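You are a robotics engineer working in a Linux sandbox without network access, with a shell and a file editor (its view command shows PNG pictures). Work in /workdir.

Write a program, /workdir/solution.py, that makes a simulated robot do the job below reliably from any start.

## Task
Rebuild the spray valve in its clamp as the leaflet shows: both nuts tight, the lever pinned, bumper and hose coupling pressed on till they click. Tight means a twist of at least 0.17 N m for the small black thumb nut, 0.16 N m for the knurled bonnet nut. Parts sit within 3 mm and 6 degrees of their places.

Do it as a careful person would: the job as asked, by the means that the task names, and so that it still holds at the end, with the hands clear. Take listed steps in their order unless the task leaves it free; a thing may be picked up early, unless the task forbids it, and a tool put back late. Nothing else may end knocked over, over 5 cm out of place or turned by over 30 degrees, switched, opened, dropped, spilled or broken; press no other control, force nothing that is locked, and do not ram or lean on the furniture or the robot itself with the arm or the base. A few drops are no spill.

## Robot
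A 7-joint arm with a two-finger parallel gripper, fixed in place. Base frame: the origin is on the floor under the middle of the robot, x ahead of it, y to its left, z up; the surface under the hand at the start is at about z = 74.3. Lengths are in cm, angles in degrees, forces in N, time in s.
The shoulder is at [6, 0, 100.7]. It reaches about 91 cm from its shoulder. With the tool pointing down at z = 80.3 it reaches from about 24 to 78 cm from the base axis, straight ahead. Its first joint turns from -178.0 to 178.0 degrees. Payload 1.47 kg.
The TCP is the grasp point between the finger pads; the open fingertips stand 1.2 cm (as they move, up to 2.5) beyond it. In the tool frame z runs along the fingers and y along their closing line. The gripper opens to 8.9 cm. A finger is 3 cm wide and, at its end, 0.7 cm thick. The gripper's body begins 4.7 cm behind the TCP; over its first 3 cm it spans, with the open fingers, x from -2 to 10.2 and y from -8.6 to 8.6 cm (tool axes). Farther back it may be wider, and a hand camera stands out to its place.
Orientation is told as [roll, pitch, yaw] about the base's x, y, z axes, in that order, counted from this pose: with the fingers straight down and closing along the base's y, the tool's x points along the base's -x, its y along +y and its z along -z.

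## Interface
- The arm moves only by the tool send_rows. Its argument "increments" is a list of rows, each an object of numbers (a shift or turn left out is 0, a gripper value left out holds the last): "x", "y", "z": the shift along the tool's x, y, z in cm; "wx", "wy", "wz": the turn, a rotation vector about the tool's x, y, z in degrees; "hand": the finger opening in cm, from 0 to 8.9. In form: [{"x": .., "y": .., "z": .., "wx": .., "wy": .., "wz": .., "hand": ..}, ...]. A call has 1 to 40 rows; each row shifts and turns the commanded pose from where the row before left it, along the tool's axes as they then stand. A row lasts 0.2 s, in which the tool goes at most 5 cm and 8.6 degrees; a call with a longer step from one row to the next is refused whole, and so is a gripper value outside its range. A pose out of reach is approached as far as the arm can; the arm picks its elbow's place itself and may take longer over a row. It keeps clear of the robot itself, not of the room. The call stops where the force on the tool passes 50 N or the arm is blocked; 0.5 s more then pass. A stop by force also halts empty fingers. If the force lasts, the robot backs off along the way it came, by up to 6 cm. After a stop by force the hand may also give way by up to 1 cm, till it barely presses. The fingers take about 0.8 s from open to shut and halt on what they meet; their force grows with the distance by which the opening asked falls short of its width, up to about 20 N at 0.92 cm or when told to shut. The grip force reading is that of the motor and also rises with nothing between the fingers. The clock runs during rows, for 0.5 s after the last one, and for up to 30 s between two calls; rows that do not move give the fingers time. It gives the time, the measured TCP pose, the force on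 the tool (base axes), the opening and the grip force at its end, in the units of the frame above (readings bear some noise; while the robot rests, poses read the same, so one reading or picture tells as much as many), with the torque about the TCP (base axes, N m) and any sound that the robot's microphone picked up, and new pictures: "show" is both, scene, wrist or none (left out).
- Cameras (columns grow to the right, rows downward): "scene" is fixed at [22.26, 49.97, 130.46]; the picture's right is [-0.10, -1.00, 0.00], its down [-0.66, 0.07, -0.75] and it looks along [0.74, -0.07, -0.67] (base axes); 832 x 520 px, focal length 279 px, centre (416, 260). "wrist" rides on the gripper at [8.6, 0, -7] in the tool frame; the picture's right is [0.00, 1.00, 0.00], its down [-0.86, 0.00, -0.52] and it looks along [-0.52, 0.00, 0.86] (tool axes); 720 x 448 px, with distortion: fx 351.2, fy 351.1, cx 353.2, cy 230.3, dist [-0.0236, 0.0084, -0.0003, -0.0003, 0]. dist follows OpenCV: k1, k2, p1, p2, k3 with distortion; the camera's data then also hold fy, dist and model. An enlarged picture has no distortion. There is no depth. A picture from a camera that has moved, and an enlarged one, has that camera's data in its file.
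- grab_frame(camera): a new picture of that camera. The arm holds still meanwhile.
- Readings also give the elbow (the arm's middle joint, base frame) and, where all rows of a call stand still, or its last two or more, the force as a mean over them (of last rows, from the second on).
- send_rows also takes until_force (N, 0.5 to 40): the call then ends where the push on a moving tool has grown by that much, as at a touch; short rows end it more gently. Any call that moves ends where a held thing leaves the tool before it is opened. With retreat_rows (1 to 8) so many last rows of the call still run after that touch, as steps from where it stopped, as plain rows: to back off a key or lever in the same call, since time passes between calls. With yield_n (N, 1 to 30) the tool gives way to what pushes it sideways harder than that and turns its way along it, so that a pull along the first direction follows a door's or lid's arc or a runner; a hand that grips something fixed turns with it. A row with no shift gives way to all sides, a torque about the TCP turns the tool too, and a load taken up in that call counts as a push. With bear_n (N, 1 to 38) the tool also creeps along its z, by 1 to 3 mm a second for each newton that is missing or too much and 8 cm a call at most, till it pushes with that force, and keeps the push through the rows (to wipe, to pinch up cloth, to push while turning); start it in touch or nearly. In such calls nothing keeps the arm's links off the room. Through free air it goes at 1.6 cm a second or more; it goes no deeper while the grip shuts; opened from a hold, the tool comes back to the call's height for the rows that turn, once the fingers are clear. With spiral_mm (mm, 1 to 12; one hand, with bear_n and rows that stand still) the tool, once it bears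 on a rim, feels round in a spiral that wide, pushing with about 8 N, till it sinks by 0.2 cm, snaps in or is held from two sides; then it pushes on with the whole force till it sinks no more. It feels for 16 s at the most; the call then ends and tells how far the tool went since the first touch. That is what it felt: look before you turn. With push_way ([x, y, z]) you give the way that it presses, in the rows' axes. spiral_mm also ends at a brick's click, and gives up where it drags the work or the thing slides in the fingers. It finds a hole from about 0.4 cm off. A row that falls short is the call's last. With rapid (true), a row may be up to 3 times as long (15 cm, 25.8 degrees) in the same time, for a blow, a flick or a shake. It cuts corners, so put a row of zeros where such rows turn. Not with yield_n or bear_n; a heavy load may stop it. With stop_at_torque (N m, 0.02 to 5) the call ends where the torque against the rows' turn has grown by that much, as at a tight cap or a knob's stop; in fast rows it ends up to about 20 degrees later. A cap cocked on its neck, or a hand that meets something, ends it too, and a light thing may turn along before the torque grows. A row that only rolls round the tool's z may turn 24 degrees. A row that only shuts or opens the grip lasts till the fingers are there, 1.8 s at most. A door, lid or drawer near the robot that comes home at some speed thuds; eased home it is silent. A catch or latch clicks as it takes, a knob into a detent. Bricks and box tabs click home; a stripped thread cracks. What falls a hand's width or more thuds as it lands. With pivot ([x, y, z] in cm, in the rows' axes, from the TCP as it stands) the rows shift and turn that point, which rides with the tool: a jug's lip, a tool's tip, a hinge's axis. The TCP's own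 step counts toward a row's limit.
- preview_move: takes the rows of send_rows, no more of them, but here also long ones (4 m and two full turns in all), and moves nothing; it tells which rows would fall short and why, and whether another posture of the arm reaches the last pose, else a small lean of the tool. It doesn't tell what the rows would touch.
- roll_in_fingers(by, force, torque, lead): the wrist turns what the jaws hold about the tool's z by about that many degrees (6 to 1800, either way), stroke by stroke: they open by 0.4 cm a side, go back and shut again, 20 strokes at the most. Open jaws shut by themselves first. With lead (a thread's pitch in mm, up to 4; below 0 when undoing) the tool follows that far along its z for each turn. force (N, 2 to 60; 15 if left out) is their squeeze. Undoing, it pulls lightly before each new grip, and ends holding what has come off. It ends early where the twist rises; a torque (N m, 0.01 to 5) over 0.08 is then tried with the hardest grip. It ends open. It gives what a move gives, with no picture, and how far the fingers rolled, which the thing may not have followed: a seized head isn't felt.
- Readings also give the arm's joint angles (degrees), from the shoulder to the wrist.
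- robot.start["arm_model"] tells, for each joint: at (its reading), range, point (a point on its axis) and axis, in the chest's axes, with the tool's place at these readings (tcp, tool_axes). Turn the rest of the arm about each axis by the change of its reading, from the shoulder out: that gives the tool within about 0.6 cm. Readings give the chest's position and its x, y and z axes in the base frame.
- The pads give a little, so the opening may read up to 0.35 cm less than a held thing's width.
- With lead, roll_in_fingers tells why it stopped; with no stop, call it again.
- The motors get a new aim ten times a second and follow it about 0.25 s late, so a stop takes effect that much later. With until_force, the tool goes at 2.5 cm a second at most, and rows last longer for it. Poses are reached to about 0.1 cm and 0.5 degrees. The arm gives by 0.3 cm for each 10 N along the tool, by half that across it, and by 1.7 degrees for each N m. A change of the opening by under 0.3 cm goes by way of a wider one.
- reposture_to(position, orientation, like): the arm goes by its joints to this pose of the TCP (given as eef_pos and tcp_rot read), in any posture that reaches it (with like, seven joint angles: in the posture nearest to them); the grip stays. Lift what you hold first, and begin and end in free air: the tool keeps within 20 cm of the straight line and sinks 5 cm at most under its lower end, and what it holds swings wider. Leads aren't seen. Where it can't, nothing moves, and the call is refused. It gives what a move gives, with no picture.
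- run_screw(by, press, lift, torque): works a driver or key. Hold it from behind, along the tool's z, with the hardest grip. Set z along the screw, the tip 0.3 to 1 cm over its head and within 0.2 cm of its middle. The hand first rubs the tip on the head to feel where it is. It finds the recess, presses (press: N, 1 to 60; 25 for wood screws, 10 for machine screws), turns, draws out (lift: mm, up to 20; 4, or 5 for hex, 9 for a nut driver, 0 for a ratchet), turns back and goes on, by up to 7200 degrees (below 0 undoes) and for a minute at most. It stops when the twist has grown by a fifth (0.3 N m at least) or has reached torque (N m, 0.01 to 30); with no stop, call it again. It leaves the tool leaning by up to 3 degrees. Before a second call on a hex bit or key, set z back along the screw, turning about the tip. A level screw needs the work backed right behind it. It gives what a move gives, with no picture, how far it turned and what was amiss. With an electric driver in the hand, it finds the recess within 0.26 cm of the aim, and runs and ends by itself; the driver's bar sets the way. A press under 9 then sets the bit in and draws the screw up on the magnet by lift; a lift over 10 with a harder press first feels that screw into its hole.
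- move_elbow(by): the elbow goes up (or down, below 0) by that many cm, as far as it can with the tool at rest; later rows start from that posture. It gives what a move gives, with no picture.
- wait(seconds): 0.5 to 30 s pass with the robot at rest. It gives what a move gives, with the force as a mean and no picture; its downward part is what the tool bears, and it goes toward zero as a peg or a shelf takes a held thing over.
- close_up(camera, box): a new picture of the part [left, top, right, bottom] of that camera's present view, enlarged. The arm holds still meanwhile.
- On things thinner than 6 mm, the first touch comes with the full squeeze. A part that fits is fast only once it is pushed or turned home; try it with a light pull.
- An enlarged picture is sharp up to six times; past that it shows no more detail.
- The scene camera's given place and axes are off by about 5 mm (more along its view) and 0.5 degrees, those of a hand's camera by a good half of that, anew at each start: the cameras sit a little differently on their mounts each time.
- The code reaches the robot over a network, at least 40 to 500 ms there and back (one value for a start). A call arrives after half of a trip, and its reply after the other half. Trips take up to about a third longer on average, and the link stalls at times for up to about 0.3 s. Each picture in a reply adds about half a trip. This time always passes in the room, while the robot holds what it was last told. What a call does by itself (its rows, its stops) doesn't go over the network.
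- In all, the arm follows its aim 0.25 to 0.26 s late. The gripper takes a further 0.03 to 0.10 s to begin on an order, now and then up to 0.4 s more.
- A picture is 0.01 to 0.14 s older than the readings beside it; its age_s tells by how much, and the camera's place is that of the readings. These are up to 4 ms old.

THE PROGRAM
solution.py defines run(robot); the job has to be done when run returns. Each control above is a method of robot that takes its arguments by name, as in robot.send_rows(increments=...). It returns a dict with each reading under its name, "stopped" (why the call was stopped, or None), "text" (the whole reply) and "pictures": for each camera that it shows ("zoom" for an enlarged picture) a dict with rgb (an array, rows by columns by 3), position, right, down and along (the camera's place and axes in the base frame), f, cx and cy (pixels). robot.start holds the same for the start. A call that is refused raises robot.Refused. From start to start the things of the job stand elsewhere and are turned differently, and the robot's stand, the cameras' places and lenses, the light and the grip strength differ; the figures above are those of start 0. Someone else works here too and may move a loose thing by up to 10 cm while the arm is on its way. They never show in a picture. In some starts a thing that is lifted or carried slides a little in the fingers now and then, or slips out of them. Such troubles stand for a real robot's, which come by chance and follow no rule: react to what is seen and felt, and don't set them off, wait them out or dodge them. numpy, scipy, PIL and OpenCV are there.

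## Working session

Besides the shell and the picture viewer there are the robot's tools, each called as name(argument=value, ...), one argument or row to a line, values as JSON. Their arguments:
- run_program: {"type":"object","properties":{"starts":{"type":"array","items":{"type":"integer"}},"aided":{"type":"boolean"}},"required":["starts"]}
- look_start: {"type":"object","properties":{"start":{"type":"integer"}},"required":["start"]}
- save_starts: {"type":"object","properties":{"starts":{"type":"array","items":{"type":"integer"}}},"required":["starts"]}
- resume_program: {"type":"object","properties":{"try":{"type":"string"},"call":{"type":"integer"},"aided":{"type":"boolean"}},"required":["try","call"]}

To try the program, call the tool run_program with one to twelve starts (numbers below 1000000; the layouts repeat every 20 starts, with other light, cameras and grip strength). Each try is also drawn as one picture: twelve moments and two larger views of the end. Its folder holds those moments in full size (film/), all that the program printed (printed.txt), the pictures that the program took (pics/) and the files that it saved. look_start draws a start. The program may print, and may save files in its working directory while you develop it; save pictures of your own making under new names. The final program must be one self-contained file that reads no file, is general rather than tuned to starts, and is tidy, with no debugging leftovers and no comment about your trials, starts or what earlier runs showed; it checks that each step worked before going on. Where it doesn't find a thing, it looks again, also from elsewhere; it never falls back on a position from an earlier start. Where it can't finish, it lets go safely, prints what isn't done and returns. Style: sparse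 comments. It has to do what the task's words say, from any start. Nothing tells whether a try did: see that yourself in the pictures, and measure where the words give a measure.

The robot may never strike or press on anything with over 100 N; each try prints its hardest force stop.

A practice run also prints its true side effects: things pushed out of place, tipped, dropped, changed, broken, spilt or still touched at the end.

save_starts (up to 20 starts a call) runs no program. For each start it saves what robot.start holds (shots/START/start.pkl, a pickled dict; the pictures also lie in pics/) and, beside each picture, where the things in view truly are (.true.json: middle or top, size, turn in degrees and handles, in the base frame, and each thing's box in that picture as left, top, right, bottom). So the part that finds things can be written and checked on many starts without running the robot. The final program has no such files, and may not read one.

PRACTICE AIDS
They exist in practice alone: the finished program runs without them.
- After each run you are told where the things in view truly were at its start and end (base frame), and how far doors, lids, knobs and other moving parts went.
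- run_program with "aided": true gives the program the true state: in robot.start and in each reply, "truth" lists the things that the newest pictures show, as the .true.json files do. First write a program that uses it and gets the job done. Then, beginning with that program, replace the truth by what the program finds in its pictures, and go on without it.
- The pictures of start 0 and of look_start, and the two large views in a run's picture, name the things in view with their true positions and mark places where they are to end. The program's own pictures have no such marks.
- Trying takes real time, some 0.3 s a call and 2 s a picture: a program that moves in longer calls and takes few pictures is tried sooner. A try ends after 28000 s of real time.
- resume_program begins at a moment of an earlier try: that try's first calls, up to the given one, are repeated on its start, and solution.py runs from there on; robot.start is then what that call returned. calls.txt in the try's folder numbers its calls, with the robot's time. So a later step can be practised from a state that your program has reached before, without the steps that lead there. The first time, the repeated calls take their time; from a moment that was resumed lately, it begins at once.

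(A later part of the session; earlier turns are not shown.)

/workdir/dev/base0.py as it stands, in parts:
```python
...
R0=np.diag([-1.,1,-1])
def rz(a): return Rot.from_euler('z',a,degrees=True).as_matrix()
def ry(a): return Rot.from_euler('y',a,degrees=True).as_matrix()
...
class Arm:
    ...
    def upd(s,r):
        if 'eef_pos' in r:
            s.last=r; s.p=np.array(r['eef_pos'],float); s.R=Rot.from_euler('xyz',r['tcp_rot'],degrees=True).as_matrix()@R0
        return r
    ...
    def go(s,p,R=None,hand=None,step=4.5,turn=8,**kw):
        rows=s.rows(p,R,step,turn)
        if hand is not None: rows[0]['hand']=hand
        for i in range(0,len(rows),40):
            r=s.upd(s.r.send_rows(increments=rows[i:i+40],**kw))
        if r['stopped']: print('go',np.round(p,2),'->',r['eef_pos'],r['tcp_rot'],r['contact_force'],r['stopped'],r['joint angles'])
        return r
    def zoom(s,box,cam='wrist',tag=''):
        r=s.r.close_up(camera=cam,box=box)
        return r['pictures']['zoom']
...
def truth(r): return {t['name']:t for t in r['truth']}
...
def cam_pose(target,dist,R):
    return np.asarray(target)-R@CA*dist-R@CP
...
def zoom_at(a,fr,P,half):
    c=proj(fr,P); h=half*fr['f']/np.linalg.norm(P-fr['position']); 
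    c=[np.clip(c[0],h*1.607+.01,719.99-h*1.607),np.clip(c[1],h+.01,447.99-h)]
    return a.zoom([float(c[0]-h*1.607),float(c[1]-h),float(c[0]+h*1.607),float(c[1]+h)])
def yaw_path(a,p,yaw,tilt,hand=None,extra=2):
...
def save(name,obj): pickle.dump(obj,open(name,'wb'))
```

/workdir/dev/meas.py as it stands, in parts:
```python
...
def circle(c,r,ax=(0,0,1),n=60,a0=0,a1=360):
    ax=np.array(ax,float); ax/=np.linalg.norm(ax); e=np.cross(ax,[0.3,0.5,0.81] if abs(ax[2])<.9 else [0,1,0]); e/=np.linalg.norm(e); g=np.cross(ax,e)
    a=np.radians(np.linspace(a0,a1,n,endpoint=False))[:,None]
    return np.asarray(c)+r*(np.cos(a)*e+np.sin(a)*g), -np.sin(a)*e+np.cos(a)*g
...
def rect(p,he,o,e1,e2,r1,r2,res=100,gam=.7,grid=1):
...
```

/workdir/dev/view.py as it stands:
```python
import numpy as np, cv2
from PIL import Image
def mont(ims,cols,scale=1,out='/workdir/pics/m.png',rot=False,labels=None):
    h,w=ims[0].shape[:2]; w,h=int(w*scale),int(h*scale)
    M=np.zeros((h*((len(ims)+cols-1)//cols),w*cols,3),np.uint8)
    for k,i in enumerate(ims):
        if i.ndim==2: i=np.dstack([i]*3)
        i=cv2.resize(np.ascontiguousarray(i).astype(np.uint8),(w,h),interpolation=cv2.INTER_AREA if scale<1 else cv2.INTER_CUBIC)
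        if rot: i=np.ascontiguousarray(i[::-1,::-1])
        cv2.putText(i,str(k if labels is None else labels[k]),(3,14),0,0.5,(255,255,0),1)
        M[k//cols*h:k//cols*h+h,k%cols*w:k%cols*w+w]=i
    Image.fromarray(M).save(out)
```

View /workdir/pics/m.png

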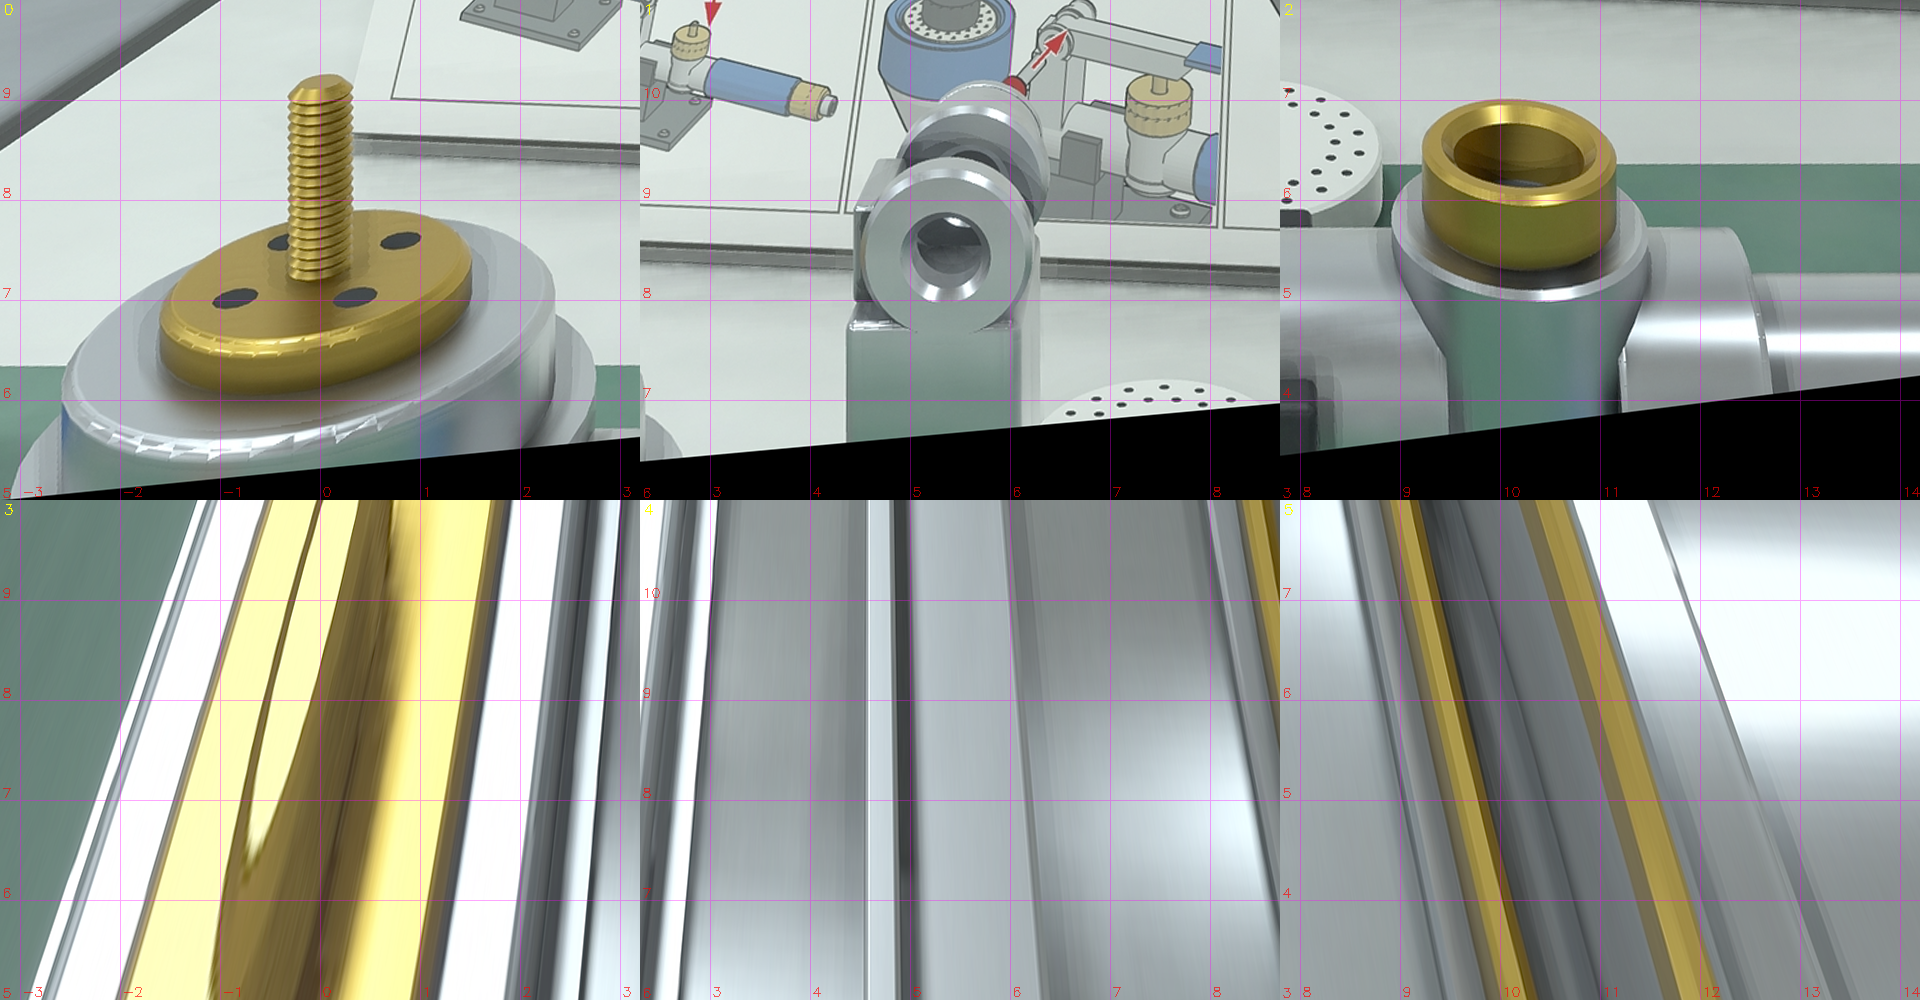

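```bash
cd /workdir/dev; cat > m2.py <<'E'
from meas import *
D=pickle.load(open('../runs/008_start6/data.pkl','rb'))
he=np.array([-0.022,-0.095,0.405,-0.294,-0.072,-0.078]); H=np.array([56.848,-12.291,81.607])
o=np.array([H[0],H[1],74.3]); 
ims=[rect(D[8]['zs'][j],he,o+[0,0,z],[0,-1,0],[1,0,0],(c-3.2,c+3.2),(-2.5,2.5)) for j,c,z in ((1,5.5,9.1),(2,10.5,6.55),(3,20,4.2))]
ims+=[rect(D[0]['zs'][3],he,o,[0,-1,0],[0,0,1],(17,23.4),(2,7)),rect(D[4]['zs'][1],he,o+[0,-5.4,0],[1,0,0],[0,0,1],(-3.2,3.2),(6,11)),rect(D[4]['zs'][3],he,o+[0,-20.9,0],[1,0,0],[0,0,1],(-3.2,3.2),(2,7))]
mont(ims,3,1)
ims=[rect(D[8]['fr'],he,o+[0,0,.5],[0,-1,0],[1,0,0],(-5,22),(-6,6),res=35),rect(D[0]['fr'],he,o+[0,0,0],[0,-1,0],[0,0,1],(-5,22),(-1.5,10.5),res=35)]
mont(ims,2,1,out='/workdir/pics/m2.png')
E
python3 m2.py
```

```text
(no output)
```

View /workdir/pics/m.png

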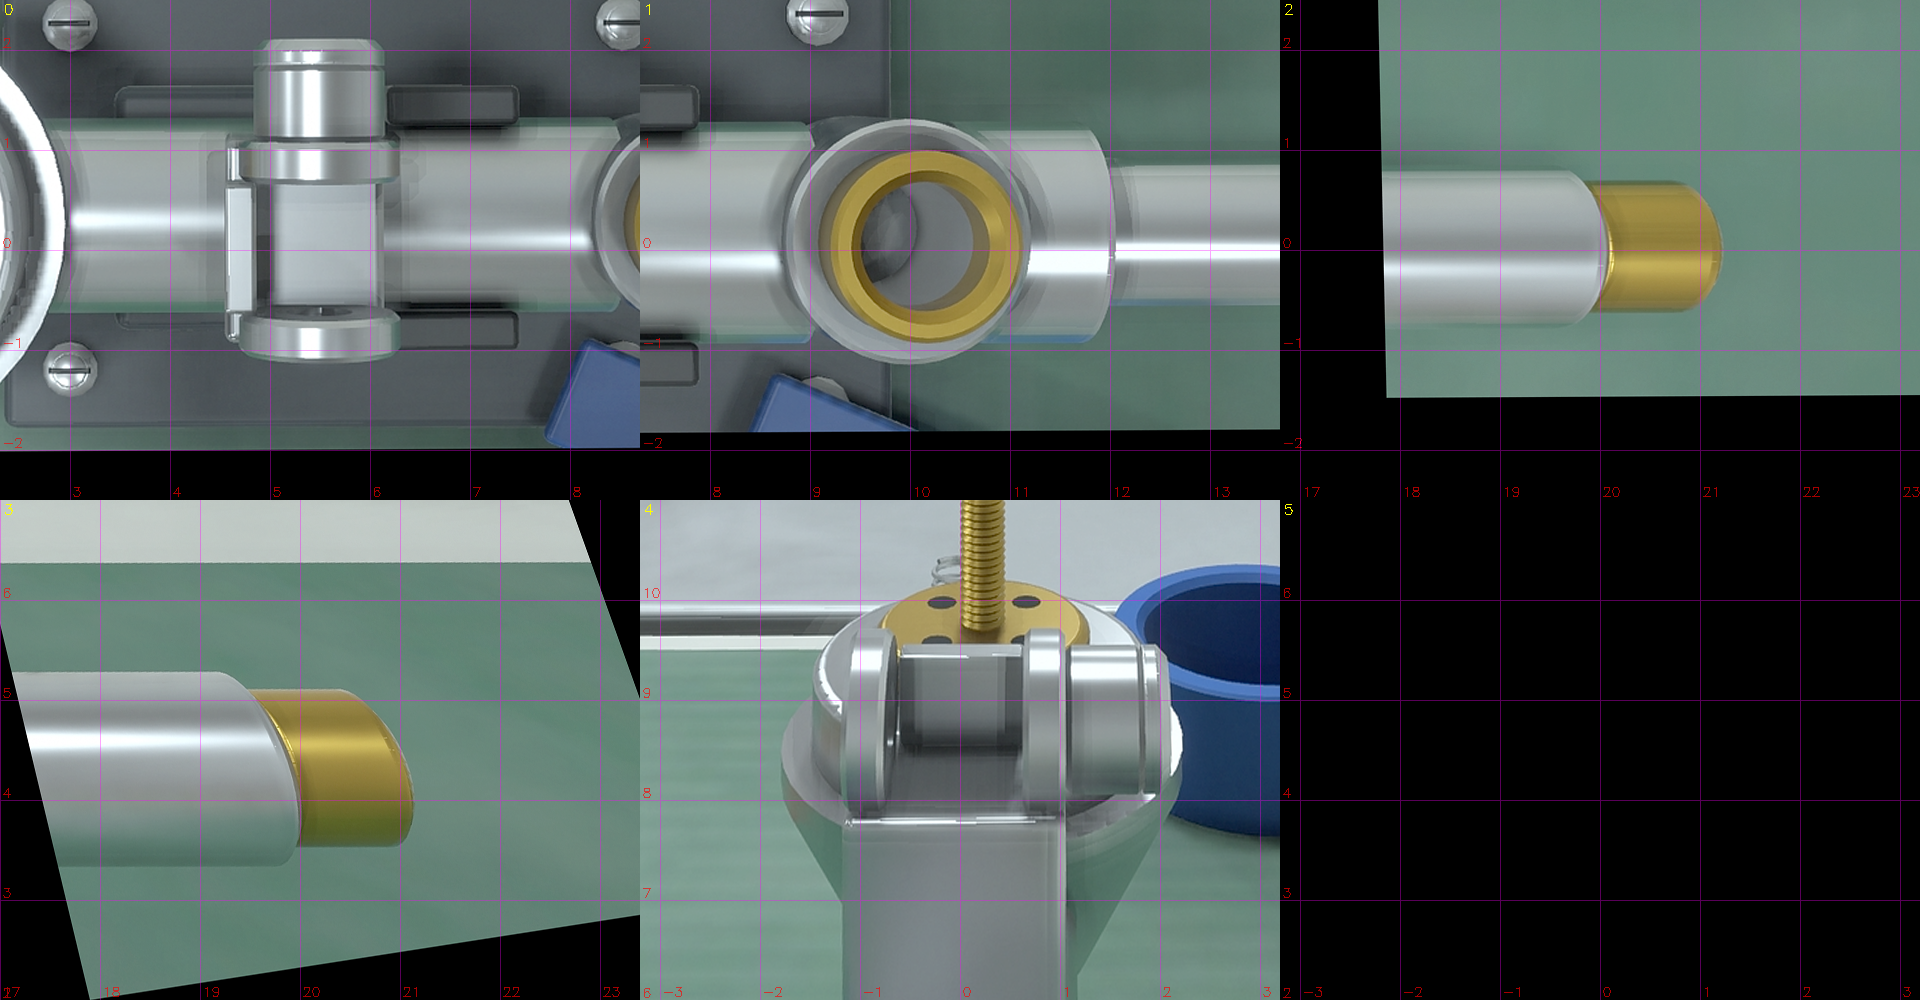

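View /workdir/pics/m2.png

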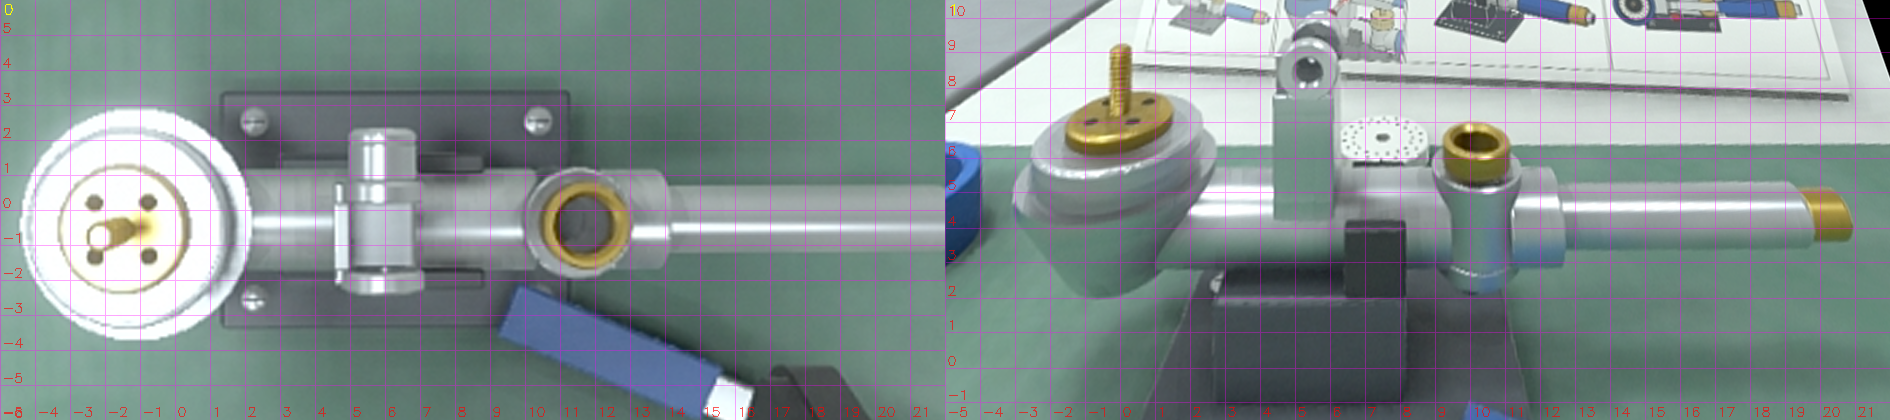

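```bash
cd /workdir/dev; cat > p0_head.py <<'E'
"""Rebuilds the spray valve in its clamp. Lengths in cm, angles in degrees, forces in N."""
from dataclasses import dataclass, field

import cv2
import numpy as np
from scipy import ndimage
from scipy.optimize import least_squares
from scipy.spatial.transform import Rotation

X, Y, Z = np.eye(3)
DOWN = np.diag([-1.0, 1.0, -1.0])
CAMERA_AT = np.array([8.626, 0.0, -7.0])
CAMERA_AXES = np.array([[0.0, -0.8561, -0.5168], [1.0, 0.0, 0.0], [0.0, -0.5168, 0.8561]])
WRIST_SIZE = np.array([720, 448])


class Trouble(Exception):
    """A step went wrong in a way that another attempt may mend."""


class GiveUp(Exception):
    """The job cannot be finished."""


# ---------------------------------------------------------------- geometry

def norm(v):
    return float(np.linalg.norm(v))


def unit(v):
    v = np.asarray(v, float)
    return v / (np.linalg.norm(v, axis=-1, keepdims=True) + 1e-12)


def flat(v):
    return np.array([v[0], v[1], 0.0])


def turn(vector):
    return Rotation.from_rotvec(np.asarray(vector, float), degrees=True).as_matrix()


def turn_of(R):
    return Rotation.from_matrix(R).as_rotvec(degrees=True)


def angle(a, b):
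    return float(np.degrees(np.arccos(np.clip(unit(a) @ unit(b), -1, 1))))


def swing(a, b):
    """The shortest rotation that takes direction a to direction b."""
    axis = np.cross(a, b)
    if norm(axis) < 1e-9:
        axis = np.cross(a, [0.6, 0.8, 0.1])
    return turn(unit(axis) * angle(a, b))


def heading(v):
    return float(np.degrees(np.arctan2(v[1], v[0])))


class Pose:
    def __init__(self, p=(0, 0, 0), R=None):
        self.p = np.array(p, float)
        self.R = np.eye(3) if R is None else np.array(R, float)

    def __matmul__(self, other):
        return Pose(self(other.p), self.R @ other.R)

    def __call__(self, points):
        return np.asarray(points, float) @ self.R.T + self.p

    def __add__(self, shift):
        return Pose(self.p + shift, self.R)

    def inv(self):
        return Pose(-self.R.T @ self.p, self.R.T)

    def nudged(self, d):
        """Shifted by d[:3] and turned by d[3:], both in the pose's own axes."""
        return self @ Pose(d[:3], turn(d[3:6]))

    @property
    def axis(self):
        return self.R[:, 2]


def along(p, axis):
    return Pose(p, swing(Z, unit(axis)))


class Mesh:
    """A closed surface of quads, stored as a grid that wraps round both ways."""

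    def __init__(self, grid):
        self.grid = np.asarray(grid, float)
        n, m = self.grid.shape[:2]
        index = np.arange(n * m).reshape(n, m)
        right, below = np.roll(index, -1, 1), np.roll(index, -1, 0)
        self.points = self.grid.reshape(-1, 3)
        self.quads = np.stack([index, right, np.roll(right, -1, 0), below], -1).reshape(-1, 4)
        corners = self.points[self.quads]
        self.middles = corners.mean(1)
        self.normals = np.cross(corners[:, 2] - corners[:, 0], corners[:, 3] - corners[:, 1])
        edges = np.concatenate([np.stack([index, right, index, np.roll(index, 1, 0)], -1),
                                np.stack([index, below, index, np.roll(index, 1, 1)], -1)])
        self.edges = edges.reshape(-1, 4)

    def moved(self, pose):
        return Mesh(pose(self.grid))

    def rim(self, eye, spacing):
        """Points and directions on the edges between faces turned to and from the eye."""
        seen = ((eye - self.middles) * self.normals).sum(1) > 0
        edges = self.edges[seen[self.edges[:, 2]] != seen[self.edges[:, 3]]]
        a, d = self.points[edges[:, 0]], self.points[edges[:, 1]] - self.points[edges[:, 0]]
        counts = np.ceil(np.linalg.norm(d, axis=1) / spacing - 1e-6).astype(int)
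        k = np.repeat(np.arange(len(a)), counts)
        share = (np.arange(len(k)) - np.repeat(np.cumsum(counts) - counts, counts) + 0.5) / counts[k]
        return a[k] + share[:, None] * d[k], unit(d[k])


def lathe(profile, sides=36):
    """A body of revolution about z from its closed (radius, height) outline."""
    r, z = np.array(profile, float).T[:, :, None]
    a = np.linspace(0, 2 * np.pi, sides, endpoint=False)
    return Mesh(np.stack([r * np.cos(a), r * np.sin(a), z + 0 * a], -1))


def tube(inner, outer, low, high, bevel=0.0, inner_bevel=0.0):
    outside = [(outer, low), (outer, high)]
    inside = [(inner, high), (inner, low)]
    if bevel:
        outside = [(outer - bevel, low), (outer, low + bevel), (outer, high - bevel), (outer - bevel, high)]
    if inner_bevel:
        b = inner_bevel
        inside = [(inner + b, high), (inner, high - b), (inner, low + b), (inner + b, low)]
    return lathe(outside + inside)


def loft(sections):
    """A bar along z from its rectangular sections (x0, x1, y0, y1, z)."""
    rings = [np.array([(x0, y0, z), (x1, y0, z), (x1, y1, z), (x0, y1, z)], float)
             for x0, x1, y0, y1, z in sections]
    return Mesh([rings[0] * 0 + rings[0].mean(0)] + rings + [rings[-1] * 0 + rings[-1].mean(0)])


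def box(x0, x1, y0, y1, z0, z1):
    return loft([(x0, x1, y0, y1, z0), (x0, x1, y0, y1, z1)])


def fingertip(opening):
    """How far the fingertips stand beyond the TCP."""
    return float(np.sqrt(5.5 ** 2 - (opening / 2 - 0.9) ** 2) - 3.0)


def hand_meshes(opening):
    tip, meshes = fingertip(opening), []
    for side in (-1, 1):
        def section(half, inner, outer, z):
            return (-half, half, *sorted((side * (opening / 2 + inner), side * (opening / 2 + outer))), z)
        meshes.append(loft([section(1.75, 0.3, 1.95, tip - 4.6), section(1.75, 0.3, 1.95, tip - 3.3),
                            section(1.3, 0.3, 1.4, tip - 3.2), section(1.3, 0.3, 1.3, tip - 1.9)]))
        meshes.append(loft([section(1.55, 0, 0.75, tip - 4.0), section(1.55, 0, 0.75, tip - 0.35),
                            section(1.25, 0, 0.72, tip)]))
    return meshes


E
cat > p1_vision.py <<'E'
# ---------------------------------------------------------------- pictures

class View:
    """A picture with the camera that took it."""

    def __init__(self, picture, camera, tool=None, opening=None, balance=1.0):
        self.rgb = picture["rgb"].astype(np.float32) * np.float32(balance)
        self.camera, self.tool, self.opening = camera, tool, opening
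        self.f = picture["f"]
        self.centre = np.array([picture["cx"], picture["cy"]]) - 0.5
        self.size = np.array(self.rgb.shape[1::-1])
        self.cache = {}

    def project(self, points):
        q = (np.asarray(points) - self.camera.p) @ self.camera.R
        return self.centre + self.f * q[..., :2] / np.maximum(q[..., 2:], 0.5)

    def ray(self, pixels):
        q = (np.asarray(pixels, float) - self.centre) / self.f
        return np.concatenate([q, np.ones(q.shape[:-1] + (1,))], -1) @ self.camera.R.T

    def on_level(self, pixels, z):
        d = self.ray(pixels)
        return self.camera.p + d * ((z - self.camera.p[2]) / np.minimum(d[..., 2:], -1e-3))

    def scale(self, point):
        """Pixels to the cm at this point."""
        return self.f / max(float((point - self.camera.p) @ self.camera.axis), 0.5)

    def inside(self, pixels, border=0):
        return ((pixels >= border) & (pixels <= self.size - 1 - border)).all(-1)

    def mask(self, meshes, pose=Pose()):
        mask = np.zeros(self.rgb.shape[:2], np.uint8)
        for mesh in meshes:
            points = pose(mesh.points)
            ahead = (points - self.camera.p) @ self.camera.axis > 0.5
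            seen = ((pose.inv()(self.camera.p) - mesh.middles) * mesh.normals).sum(1) > 0
            pixels = np.round(np.clip(self.project(points), -8000, 8000) * 8).astype(np.int32)
            for quad in pixels[mesh.quads[seen & ahead[mesh.quads].all(1)]]:
                cv2.fillConvexPoly(mask, quad, 1, shift=3)
        return mask

    def hand_mask(self):
        if "hand" not in self.cache:
            meshes = [] if self.tool is None else hand_meshes(self.opening)
            self.cache["hand"] = self.mask(meshes, self.tool)
        return self.cache["hand"]

    def colour(self, name):
        """A map that is high where the picture has this colour."""
        if name not in self.cache:
            r, g, b = cv2.split(cv2.GaussianBlur(self.rgb, (0, 0), 0.8))
            total = r + g + b + 25
            self.cache[name] = {
                "red": lambda: (r - 1.25 * np.maximum(g, b)) / total,
                "blue": lambda: (b - np.maximum(g, r)) / total,
                "brass": lambda: (np.minimum(r, g) - b) / total,
                "green": lambda: (g - (0.75 * r + 0.25 * b)) / total,
                "black": lambda: -0.3 * np.log(g + 12),
                "white": lambda: 0.3 * np.log(r + 12),
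                "steel": lambda: np.dstack([0.25 * np.log(total), 2 * (g - r) / total, 2 * (g - b) / total]),
            }[name]()
        return self.cache[name]


def sample(image, pixels):
    pixels = np.asarray(pixels, np.float32)
    grid = pixels.reshape(-1, pixels.shape[-2], 2)
    values = cv2.remap(image, grid[..., 0], grid[..., 1], cv2.INTER_LINEAR, borderMode=cv2.BORDER_REPLICATE)
    return values.reshape(pixels.shape[:-1] + image.shape[2:])


def grow(mask, pixels):
    size = 2 * int(round(pixels)) + 1
    return cv2.dilate(mask.astype(np.uint8), np.ones((size, size), np.uint8))


def outline(view, meshes, pose, hidden):
    """Model points on the visible outline, with outward normals in the picture."""
    eye = pose.inv()(view.camera.p)
    rims = [mesh.rim(eye, 0.1) for mesh in meshes]
    points, ways = (np.concatenate(part) for part in zip(*rims))
    pixels = view.project(pose(points))
    normals = unit((view.project(pose(points + 0.01 * ways)) - pixels) @ [[0, 1], [-1, 0]])
    mask = view.mask(meshes, pose).astype(np.float32)
    if not len(points):
        return points, normals
    side = sample(mask, pixels - 2 * normals) - sample(mask, pixels + 2 * normals)
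    keep = (abs(side) > 0.8) & view.inside(pixels, 3) & (sample(hidden, pixels) == 0)
    return points[keep], (normals * np.sign(side)[:, None])[keep]


def find_edges(image, pixels, normals, reach):
    """Offset along each normal to the best edge within reach, and that edge's strength."""
    steps = np.arange(-int(reach) - 3, int(reach) + 4, dtype=float)
    profile = sample(image, pixels[:, None] + steps[None, :, None] * normals[:, None])
    fall = (profile[:, :-4] + profile[:, 1:-3] - profile[:, 3:-1] - profile[:, 4:]) / 2
    if fall.ndim == 3:
        fall = np.linalg.norm(fall, axis=2)
    steps = steps[2:-2]
    best = (fall * np.exp(-0.5 * (steps / reach) ** 2))[:, 1:-1].argmax(1) + 1
    a, b, c = (fall[np.arange(len(best)), best + k] for k in (-1, 0, 1))
    offset = steps[best] + np.clip(0.5 * (a - c) / np.minimum(a - 2 * b + c, -1e-6), -1, 1)
    return offset, np.where(b >= np.maximum(a, c), b, 0)


@dataclass
class Fit:
    pose: Pose
    quality: float
    length: float
    spread: np.ndarray = field(default_factory=lambda: np.full(6, 9.0))


def fit_outline(views, looks, pose, slack, reach=0.3, blockers=(), prior=None):
    """Moves a model, within the slack (cm and degrees, its own axes), onto its edges in the views.

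    looks lists (colour, meshes, meshes that may hide them); blockers are fixed things in the way.
    """
    slack = np.maximum(np.array(slack, float), 1e-4)
    prior = prior or pose
    hidden = [grow(view.hand_mask() | view.mask(blockers), 0.04 * view.scale(pose.p) + 1) for view in views]
    steps = np.diag([0.01] * 3 + [0.1] * 3)
    fit = Fit(pose, 0.0, 0.0)
    for span in [s for s in (0.8, 0.55, 0.4, 0.3, 0.22, 0.15, 0.1, 0.06, 0.05) if s <= reach]:
        rows, offsets, strengths = [], [], []
        for view, covered in zip(views, hidden):
            scale = view.scale(pose.p)
            for colour, meshes, others in looks:
                cover = covered | grow(view.mask(others, pose), 2) if others else covered
                points, normals = outline(view, meshes, pose, cover)
                if len(points) < 4:
                    continue
                pixels = view.project(pose(points))
                offset, strength = find_edges(view.colour(colour), pixels, normals, max(span * scale, 2.5))
                rows.append(np.stack([((view.project(pose.nudged(d)(points)) - pixels) * normals).sum(1) / d.sum()
                                      for d in steps], 1) / scale)
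                offsets.append(offset / scale)
                strengths.append(strength)
        if not rows:
            return Fit(pose, 0.0, 0.0)
        J, offset, strength = np.concatenate(rows), np.concatenate(offsets), np.concatenate(strengths)
        trust = np.clip((strength - 0.02) / 0.06, 0, 1)
        gap = pose.inv() @ prior
        pull, change = np.r_[gap.p, turn_of(gap.R)], np.zeros(6)
        noise = 0.03 + 0.15 * span
        for width in (span, span / 2, span / 3, span / 4):
            weight = trust / (1 + ((offset - J @ change) / max(width, 0.015)) ** 2) ** 2 / noise ** 2
            H = (J.T * weight) @ J + np.diag(slack ** -2)
            change = np.linalg.solve(H, (J.T * weight) @ offset + pull / slack ** 2)
        pose = pose.nudged(change)
        good = (abs(offset - J @ change) < 0.025 + 0.7 / scale) & (trust > 0.3)
        fit = Fit(pose, float(good.mean()), 0.1 * float(good.sum()), np.sqrt(np.diag(np.linalg.inv(H))))
    return fit


def blobs(mask, smallest=4):
    """Pixel coordinates of each connected patch."""
    count, labels, stats, _ = cv2.connectedComponentsWithStats(mask.astype(np.uint8))
    for k in range(1, count):
        x, y, w, h, area = stats[k]
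        if area >= smallest:
            yield np.argwhere(labels[y:y + h, x:x + w] == k)[:, ::-1] + [x, y]


def dark_spots(view, near, radius):
    """Centres of round dark spots of about this radius."""
    size = radius * view.scale(near)
    red = cv2.GaussianBlur(view.rgb[..., 0], (0, 0), max(0.5, size / 8))
    disc = cv2.getStructuringElement(cv2.MORPH_ELLIPSE, (2 * int(1.5 * size + 1) + 1,) * 2)
    ground = cv2.morphologyEx(red, cv2.MORPH_CLOSE, disc)
    depth = (ground - red) / (ground + 10)
    spots = []
    for pixels in blobs(depth > 0.33, 0.9 * size ** 2):
        spread = np.sqrt(np.maximum(np.linalg.eigvalsh(np.cov(pixels.T)), 1e-3)) * 2
        if 0.75 < spread[1] / size < 1.45 and len(pixels) > 0.93 * np.pi * spread.prod():
            spots.append(np.average(pixels, 0, np.minimum(depth[pixels[:, 1], pixels[:, 0]] - 0.3, 0.15)))
    return np.array(spots).reshape(-1, 2)


E
cat > lib.py <<'E'
import pickle,sys
exec(open('/workdir/dev/p0_head.py').read()); exec(open('/workdir/dev/p1_vision.py').read())
from view import mont
np.set_printoptions(precision=3,suppress=True,linewidth=170)
def given(p): return Pose(p['position'],np.array([p['right'],p['down'],p['along']]).T)
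def mkview(p,he,opening=8.9):
    g=given(p); g.R=Rotation.from_matrix(g.R).as_matrix()
    return View(p,g.nudged(he),g@Pose(CAMERA_AT,CAMERA_AXES).inv(),opening)
def show(view,items,gam=.7,crop=None):
    im=(255*(view.rgb.clip(0,255)/255.)**gam).astype(np.uint8)
    for meshes,pose in items:
        pts,_=outline(view,meshes,pose,np.zeros(im.shape[:2],np.uint8))
        for q in view.project(pose(pts)):
            cv2.circle(im,(int(q[0]*16),int(q[1]*16)),18,(255,0,255),-1,cv2.LINE_AA,4)
    return im
E
cat > m3.py <<'E'
from lib import *
D=pickle.load(open('../runs/008_start6/data.pkl','rb'))
he=np.array([-0.022,-0.095,0.405,-0.294,-0.072,-0.078]); H=np.array([56.848,-12.291,74.3])
V=Pose(H,turn([0,0,-90]))
RING=[lathe([(0.95,-0.68),(0.95,-0.06),(0.89,0),(0.78,0),(0.65,-0.13),(0.65,-0.68)])]
NIP=[lathe([(0,-1.2),(0.65,-1.2),(0.65,-0.15),(0.52,0),(0,0)])]; TUBE=[tube(0,.8,-9,-1.2,.06)]
obs=[];ims=[]
for i,d in enumerate(D):
    v=mkview(d['zs'][0],he)
    a=np.radians(45+90*np.arange(4)); Hs=np.c_[.81*np.cos(a),.81*np.sin(a),0*a+7.3]
    for q in dark_spots(v,V([0,0,7.3]),0.18):
        e=np.linalg.norm(v.project(V(Hs))-q,axis=1)
        if e.min()<10: obs.append((i,d['zs'][0],e.argmin(),q))
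    v=mkview(d['zs'][2],he); P=V@Pose([10.15,0,6.55])
    f=fit_outline([v],[('brass',RING,[])],P,[.3,.3,.3,0,0,0]); ims.append(show(v,[(RING,f.pose)]))
    v2=mkview(d['zs'][3],he); P2=V@along([21,0,4.3],X)
    g=fit_outline([v2],[('brass',NIP,TUBE)],P2,[.3,.3,.3,0,0,0]); ims.append(show(v2,[(NIP,g.pose)]))
    print(i,V.inv()(f.pose.p),round(f.quality,2),f.length,V.inv()(g.pose.p),round(g.quality,2),g.length)
    if f.quality>.6: obs.append((i,d['zs'][2],4,v.project(f.pose.p)))
    if g.quality>.6 and g.length>1.5: obs.append((i,d['zs'][3],5,v2.project(g.pose.p)))
mont(ims[:20],5,.5)
def pts(x):
    a=np.radians(45+90*np.arange(4)); 
    return Pose(x[:3],turn([0,0,x[3]]))(np.r_[np.c_[x[4]*np.cos(a),x[4]*np.sin(a),0*a],[[x[5],0,x[6]],[x[7],x[9],x[8]]]])
def res(x):
    P=pts(x); r=[]
    for i,p,k,q in obs:
        c=given(p).nudged(x[10:16]); t=(P[k]-c.p)@c.R
        r.append((np.array([p['cx'],p['cy']])-.5+p['f']*(1+x[16])*t[:2]/t[2]-q)/p['f']*t[2]*10*(.5 if k<4 else 1))
    return np.concatenate(r+[[x[16]*W]])
for W in (1,1e5):
    s=least_squares(res,np.r_[H+[0,0,7.3],-90,.81,10.15,-.75,21,-3,0,he,0],loss='soft_l1',f_scale=.2); print(s.x,np.sqrt(np.mean(s.fun**2)))
    print(np.sqrt(np.diag(np.linalg.inv(s.jac.T@s.jac)))*.15)
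E
python3 m3.py
```

```text
0 [10.186  0.035  6.543] 0.9 9.700000000000001 [20.78   0.041  4.321] 0.84 3.8000000000000003
1 [10.136 -0.094  6.744] 0.94 14.100000000000001 [20.791  0.046  4.271] 0.93 4.1000000000000005
2 [10.244 -0.051  6.637] 0.85 12.200000000000001 [21.   0.   4.3] 0.0 0.0
3 [10.2    0.016  6.584] 0.69 11.4 [21.   0.   4.3] 0.0 0.0
4 [10.219 -0.01   6.581] 0.76 10.8 [21.   0.   4.3] 0.0 0.0
5 [10.176  0.034  6.949] 0.9 15.3 [21.   0.   4.3] 0.0 0.0
6 [10.169  0.062  6.717] 0.74 12.100000000000001 [20.802 -0.003  4.216] 0.84 3.6
7 [10.165  0.096  6.645] 0.85 12.4 [20.894 -0.019  4.198] 0.93 4.3
8 [10.135  0.046  6.738] 0.83 13.9 [20.89   0.032  4.157] 0.77 3.3000000000000003
9 [10.102  0.047  6.668] 0.74 11.0 [20.901 -0.014  4.207] 1.0 1.1
10 [10.137  0.011  6.62 ] 0.82 11.600000000000001 [20.998  0.018  4.201] 0.91 4.0
11 [10.149  0.011  6.555] 0.19 1.7000000000000002 [20.96   0.05   4.259] 0.93 2.8000000000000003
12 [10.085  0.018  6.677] 0.82 12.5 [20.901  0.023  4.113] 0.8 3.6
13 [10.141 -0.015  6.616] 0.86 11.0 [20.952  0.069  4.269] 0.86 3.6
[ 56.875 -12.412  81.625 -89.934   0.793   9.913  -0.74   20.222  -2.915   0.008  -0.027  -0.076   0.81   -0.26   -0.054  -0.053   0.006] 0.09682591046586517
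[0.01  0.027 0.015 0.1   0.007 0.059 0.013 0.119 0.023 0.013 0.021 0.023 0.109 0.051 0.056 0.082 0.004]
[ 56.872 -12.395  81.631 -89.951   0.796   9.95   -0.742  20.311  -2.929   0.007  -0.027  -0.054   0.847  -0.207  -0.056  -0.038   0.   ] 0.10006699041072238
[0.01  0.027 0.014 0.099 0.007 0.058 0.013 0.113 0.022 0.013 0.021 0.02  0.112 0.044 0.056 0.081 0.   ]
```

View /workdir/pics/m.png

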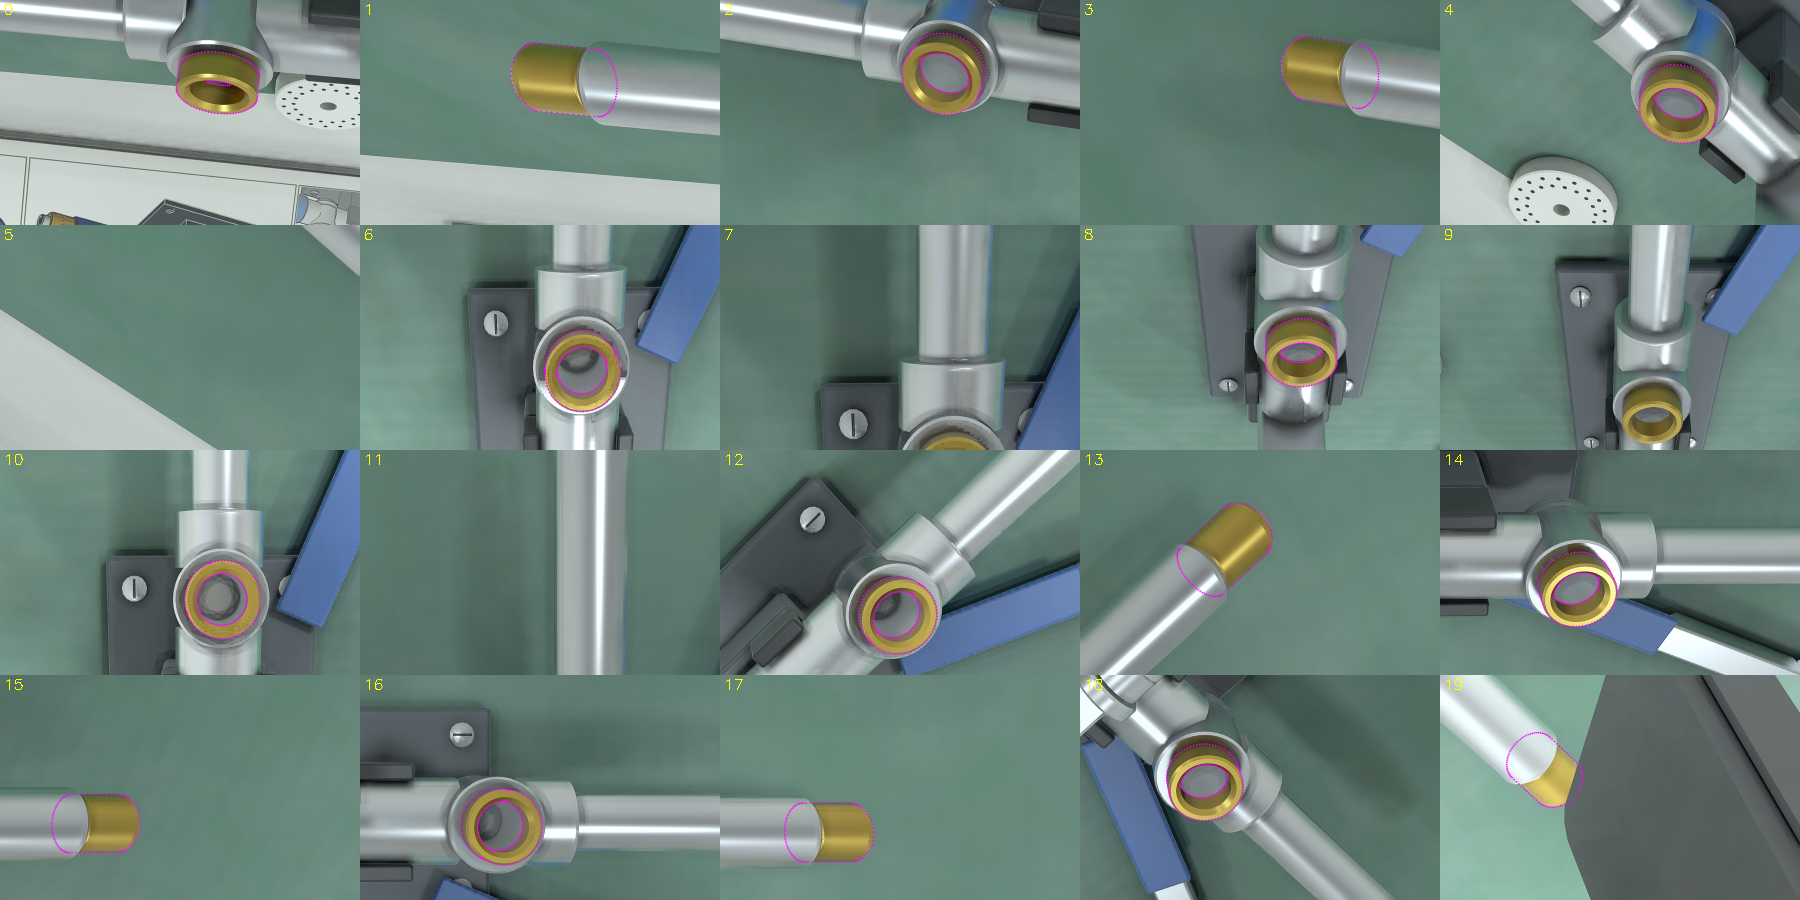

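```bash
cd /workdir/dev; cat > e7.py <<'E'
def run(robot):
    a=Arm(robot)
    T=truth(robot.start); sl=T['grip sleeve']
    M=rz(sl['yaw']); o=np.array([*sl['centre'][:2],74.3])
    W=lambda u,v,z: o+M@np.array([u,v,z],float)
    data=[]
    for yaw,pitch,d,off in [(30,-30,19,(0,0)),(90,10,17,(0,-5)),(90,10,17,(9,-5)),(90,10,17,(-9,-5)),(180,15,17,(0,5)),(180,15,17,(0,-14)),(180,15,17,(4,-5)),(180,15,17,(-4,-5)),(180,15,30,(0,-5)),(270,0,17,(0,-4)),(270,0,17,(9,-4)),(270,0,17,(-9,-4)),(270,-25,24,(0,-4)),(330,-25,20,(0,-4))]:
        R=M@rz(yaw)@ry(pitch)@R0
        tgt=W(8.5+off[0],27+off[1],8)
        yaw_path(a,cam_pose(tgt,d,R),sl['yaw']+yaw,ry(pitch))
        a.upd(robot.wait(seconds=0.5))
        fr=a.zoom([0,0,720,448])
        zs=[zoom_at(a,fr,W(8.5,v,z),2.6) for v,z in ((29.6,7.5),(24,8.7),(19.6,6.5),(9.5,4.3))]
        data.append(dict(last={k:a.last[k] for k in ('eef_pos','tcp_rot','joint angles')},fr=fr,zs=zs))
    save('data.pkl',data)
    a.go(a.p+[0,0,6])
    data=[]
    for yaw,pitch,d in [(270,-25,16),(180,20,16),(90,-25,16)]:
        R=M@rz(yaw)@ry(pitch)@R0; tgt=np.array(T['hose coupling']['centre'])
        yaw_path(a,cam_pose(tgt,d,R)+[0,0,10],sl['yaw']+yaw,ry(pitch))
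        a.go(cam_pose(tgt,d,R),R); a.upd(robot.wait(seconds=0.5)); fr=a.zoom([0,0,720,448]); data.append(dict(fr=fr,z=zoom_at(a,fr,tgt,2.2)))
    save('coup.pkl',data)
E
cat base0.py e7.py > ../solution.py
```

```text
(no output)
```

run_program(
  starts=[1],
  aided=true,
)

```text
start 1: the program ran to its end; ended at 89 s after 115 calls; force stops 0; side effects: none; picture: runs/011_start1/film.png
truly, at the start (base frame, cm): face gasket middle [28.8, 44.3, 74.5], turned -53.0 degrees; spray face middle [39.4, 37.3, 74.7], turned 44.0 degrees; valve spring middle [32.2, 48.3, 75.2], turned 161.0 degrees; valve stem middle [46.8, 49.5, 75.7], turned 47.0 degrees; grip sleeve middle [49.7, 25.7, 75.6], turned 45.0 degrees; squeeze lever middle [59.2, 32.3, 74.9], turned 179.0 degrees; pivot pin middle [40.4, 28.3, 76.1], turned -45.0 degrees; small black thumb nut middle [28.2, 32.7, 74.9], turned 84.0 degrees; rubber bumper middle [33.8, 59.7, 75.5], turned 165.0 degrees; knurled bonnet nut middle [52.1, 43.7, 75.0], turned 12.0 degrees; hose coupling middle [45.2, 19.8, 75.5], turned -135.0 degrees
truly, at the end (base frame, cm): face gasket middle [28.8, 44.3, 74.5], turned -53.0 degrees; spray face middle [39.4, 37.3, 74.7], turned 44.0 degrees; valve spring middle [32.2, 48.3, 75.2], turned 161.0 degrees; valve stem middle [46.8, 49.5, 75.7], turned 47.0 degrees; grip sleeve middle [49.7, 25.7, 75.6], turned 45.0 degrees; squeeze lever middle [59.2, 32.3, 74.9], turned 179.0 degrees; pivot pin middle [40.4, 28.3, 76.1], turned -45.0 degrees; small black thumb nut middle [28.2, 32.7, 74.9], turned 84.0 degrees; rubber bumper middle [33.8, 59.7, 75.5], turned 165.0 degrees; knurled bonnet nut middle [52.1, 43.7, 75.0], turned 12.0 degrees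; hose coupling middle [45.2, 19.8, 75.5], turned -135.0 degrees
```

```bash
cd /workdir/dev; cat > m4.py <<'E'
from lib import *
RING=[lathe([(0.925,-0.6),(0.925,-0.05),(0.87,0),(0.76,0),(0.64,-0.12),(0.64,-0.6)])]
NIP=[lathe([(0,-1.2),(0.63,-1.2),(0.63,-0.15),(0.5,0),(0,0)])]; TUBE=[tube(0,.78,-9,-1.2,.06)]
def pts(x):
    a=np.radians(45+90*np.arange(4)); 
    return Pose(x[:3],turn([0,0,x[3]]))(np.r_[np.c_[x[4]*np.cos(a),x[4]*np.sin(a),0*a],[[x[5],0,x[6]],[x[7],x[9],x[8]]]])
def solve(D,x,tol):
    obs=[]
    V=Pose(x[:3],turn([0,0,x[3]])); he=x[10:16]; P=pts(x)
    for i,d in enumerate(D):
        v=mkview(d['zs'][0],he)
        for q in dark_spots(v,V.p,0.18):
            e=np.linalg.norm(v.project(P[:4])-q,axis=1)/v.scale(V.p)
            if e.min()<tol: obs.append((i,d['zs'][0],e.argmin(),q))
        v=mkview(d['zs'][2],he)
        f=fit_outline([v],[('brass',RING,[])],Pose(P[4]),[.3,.3,.3,0,0,0],reach=tol)
        v2=mkview(d['zs'][3],he)
        g=fit_outline([v2],[('brass',NIP,TUBE)],along(P[5],V.R[:,0]),[.3,.3,.3,0,0,0],reach=tol)
        if f.quality>.6 and f.length>6: obs.append((i,d['zs'][2],4,v.project(f.pose.p)))
        if g.quality>.6 and g.length>2.5: obs.append((i,d['zs'][3],5,v2.project(g.pose.p)))
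    def res(x):
        P=pts(x); r=[]
        for i,p,k,q in obs:
            c=given(p).nudged(x[10:16]); t=(P[k]-c.p)@c.R
            r.append((np.array([p['cx'],p['cy']])-.5+p['f']*(1+x[16])*t[:2]/t[2]-q)/p['f']*t[2]*10*(.5 if k<4 else 1))
        return np.concatenate(r+[[x[16]*W]])
    for W in (1,1e5):
        s=least_squares(res,x,loss='soft_l1',f_scale=.2); print(len(obs),s.x,np.sqrt(np.mean(s.fun**2)))
    print(np.sqrt(np.diag(np.linalg.inv(s.jac.T@s.jac)))*.12)
    return s.x
if __name__=='__main__':
    D=pickle.load(open('../runs/011_start1/data.pkl','rb'))
    H=np.array([49.7,25.7,74.3])+turn([0,0,45])@[8.5,29.6,7.3]
    x=np.r_[H,-45,.8,10,-.75,20.4,-2.93,0,np.zeros(7)]
    for t in (.55,.3,.3): x=solve(D,x,t)
    np.save('x1.npy',x); print(turn([0,0,-45])@(x[:3]-[49.7,25.7,74.3]))
    D=pickle.load(open('../runs/008_start6/data.pkl','rb'))
    x=np.array([56.872,-12.395,81.631,-89.951,0.796,9.95,-0.742,20.311,-2.929,0.007,-0.027,-0.054,0.847,-0.207,-0.056,-0.038,0])
    x=solve(D,x,.3); np.save('x6.npy',x)
    C=pickle.load(open('../runs/011_start1/coup.pkl','rb'))
    mont([c['z']['rgb'] for c in C],3,.8,rot=True)
E
python3 m4.py
```

```text
58 [ 34.994  52.698  81.629 -45.      0.799  10.001  -0.767  20.432  -2.992   0.004  -0.015  -0.041   0.144   0.23   -0.022   0.047   0.001] 0.2415192440569872
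58 [ 34.995  52.698  81.628 -45.      0.799  10.001  -0.766  20.434  -2.99    0.004  -0.015  -0.042   0.166   0.231  -0.021   0.047   0.   ] 0.24167913589457338
[0.006 0.006 0.019 0.046 0.004 0.008 0.015 0.013 0.016 0.013 0.011 0.016 0.02  0.033 0.027 0.026 0.   ]
57 [ 34.994  52.701  81.638 -45.031   0.8    10.005  -0.767  20.428  -2.986   0.01   -0.015  -0.041   0.127   0.217  -0.022   0.058   0.001] 0.10101523981664336
57 [ 34.994  52.701  81.637 -45.031   0.8    10.005  -0.766  20.431  -2.983   0.009  -0.015  -0.041   0.151   0.218  -0.021   0.059   0.   ] 0.10171801001455105
[0.006 0.006 0.016 0.049 0.004 0.009 0.012 0.012 0.016 0.013 0.011 0.015 0.015 0.033 0.026 0.026 0.   ]
56 [ 34.994  52.701  81.636 -45.049   0.8    10.004  -0.763  20.43   -2.984   0.015  -0.014  -0.044   0.135   0.211  -0.025   0.061   0.001] 0.10242265896335433
56 [ 34.995  52.701  81.635 -45.048   0.8    10.004  -0.762  20.432  -2.982   0.014  -0.014  -0.044   0.154   0.212  -0.023   0.062   0.   ] 0.10290713635251324
[0.006 0.006 0.016 0.052 0.004 0.009 0.013 0.013 0.016 0.014 0.011 0.015 0.016 0.033 0.027 0.026 0.   ]
[ 8.694 29.491  7.335]
65 [ 56.874 -12.41   81.62  -89.931   0.793   9.917  -0.745  20.234  -2.913   0.015  -0.025  -0.082   0.768  -0.269  -0.058  -0.077   0.008] 0.09523915659730517
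65 [ 56.87  -12.387  81.627 -89.96    0.797   9.966  -0.748  20.351  -2.932   0.015  -0.023  -0.055   0.813  -0.204  -0.064  -0.051   0.   ] 0.09987533114619261
[0.008 0.022 0.012 0.084 0.006 0.048 0.012 0.094 0.018 0.012 0.017 0.016 0.094 0.036 0.047 0.068 0.   ]
```

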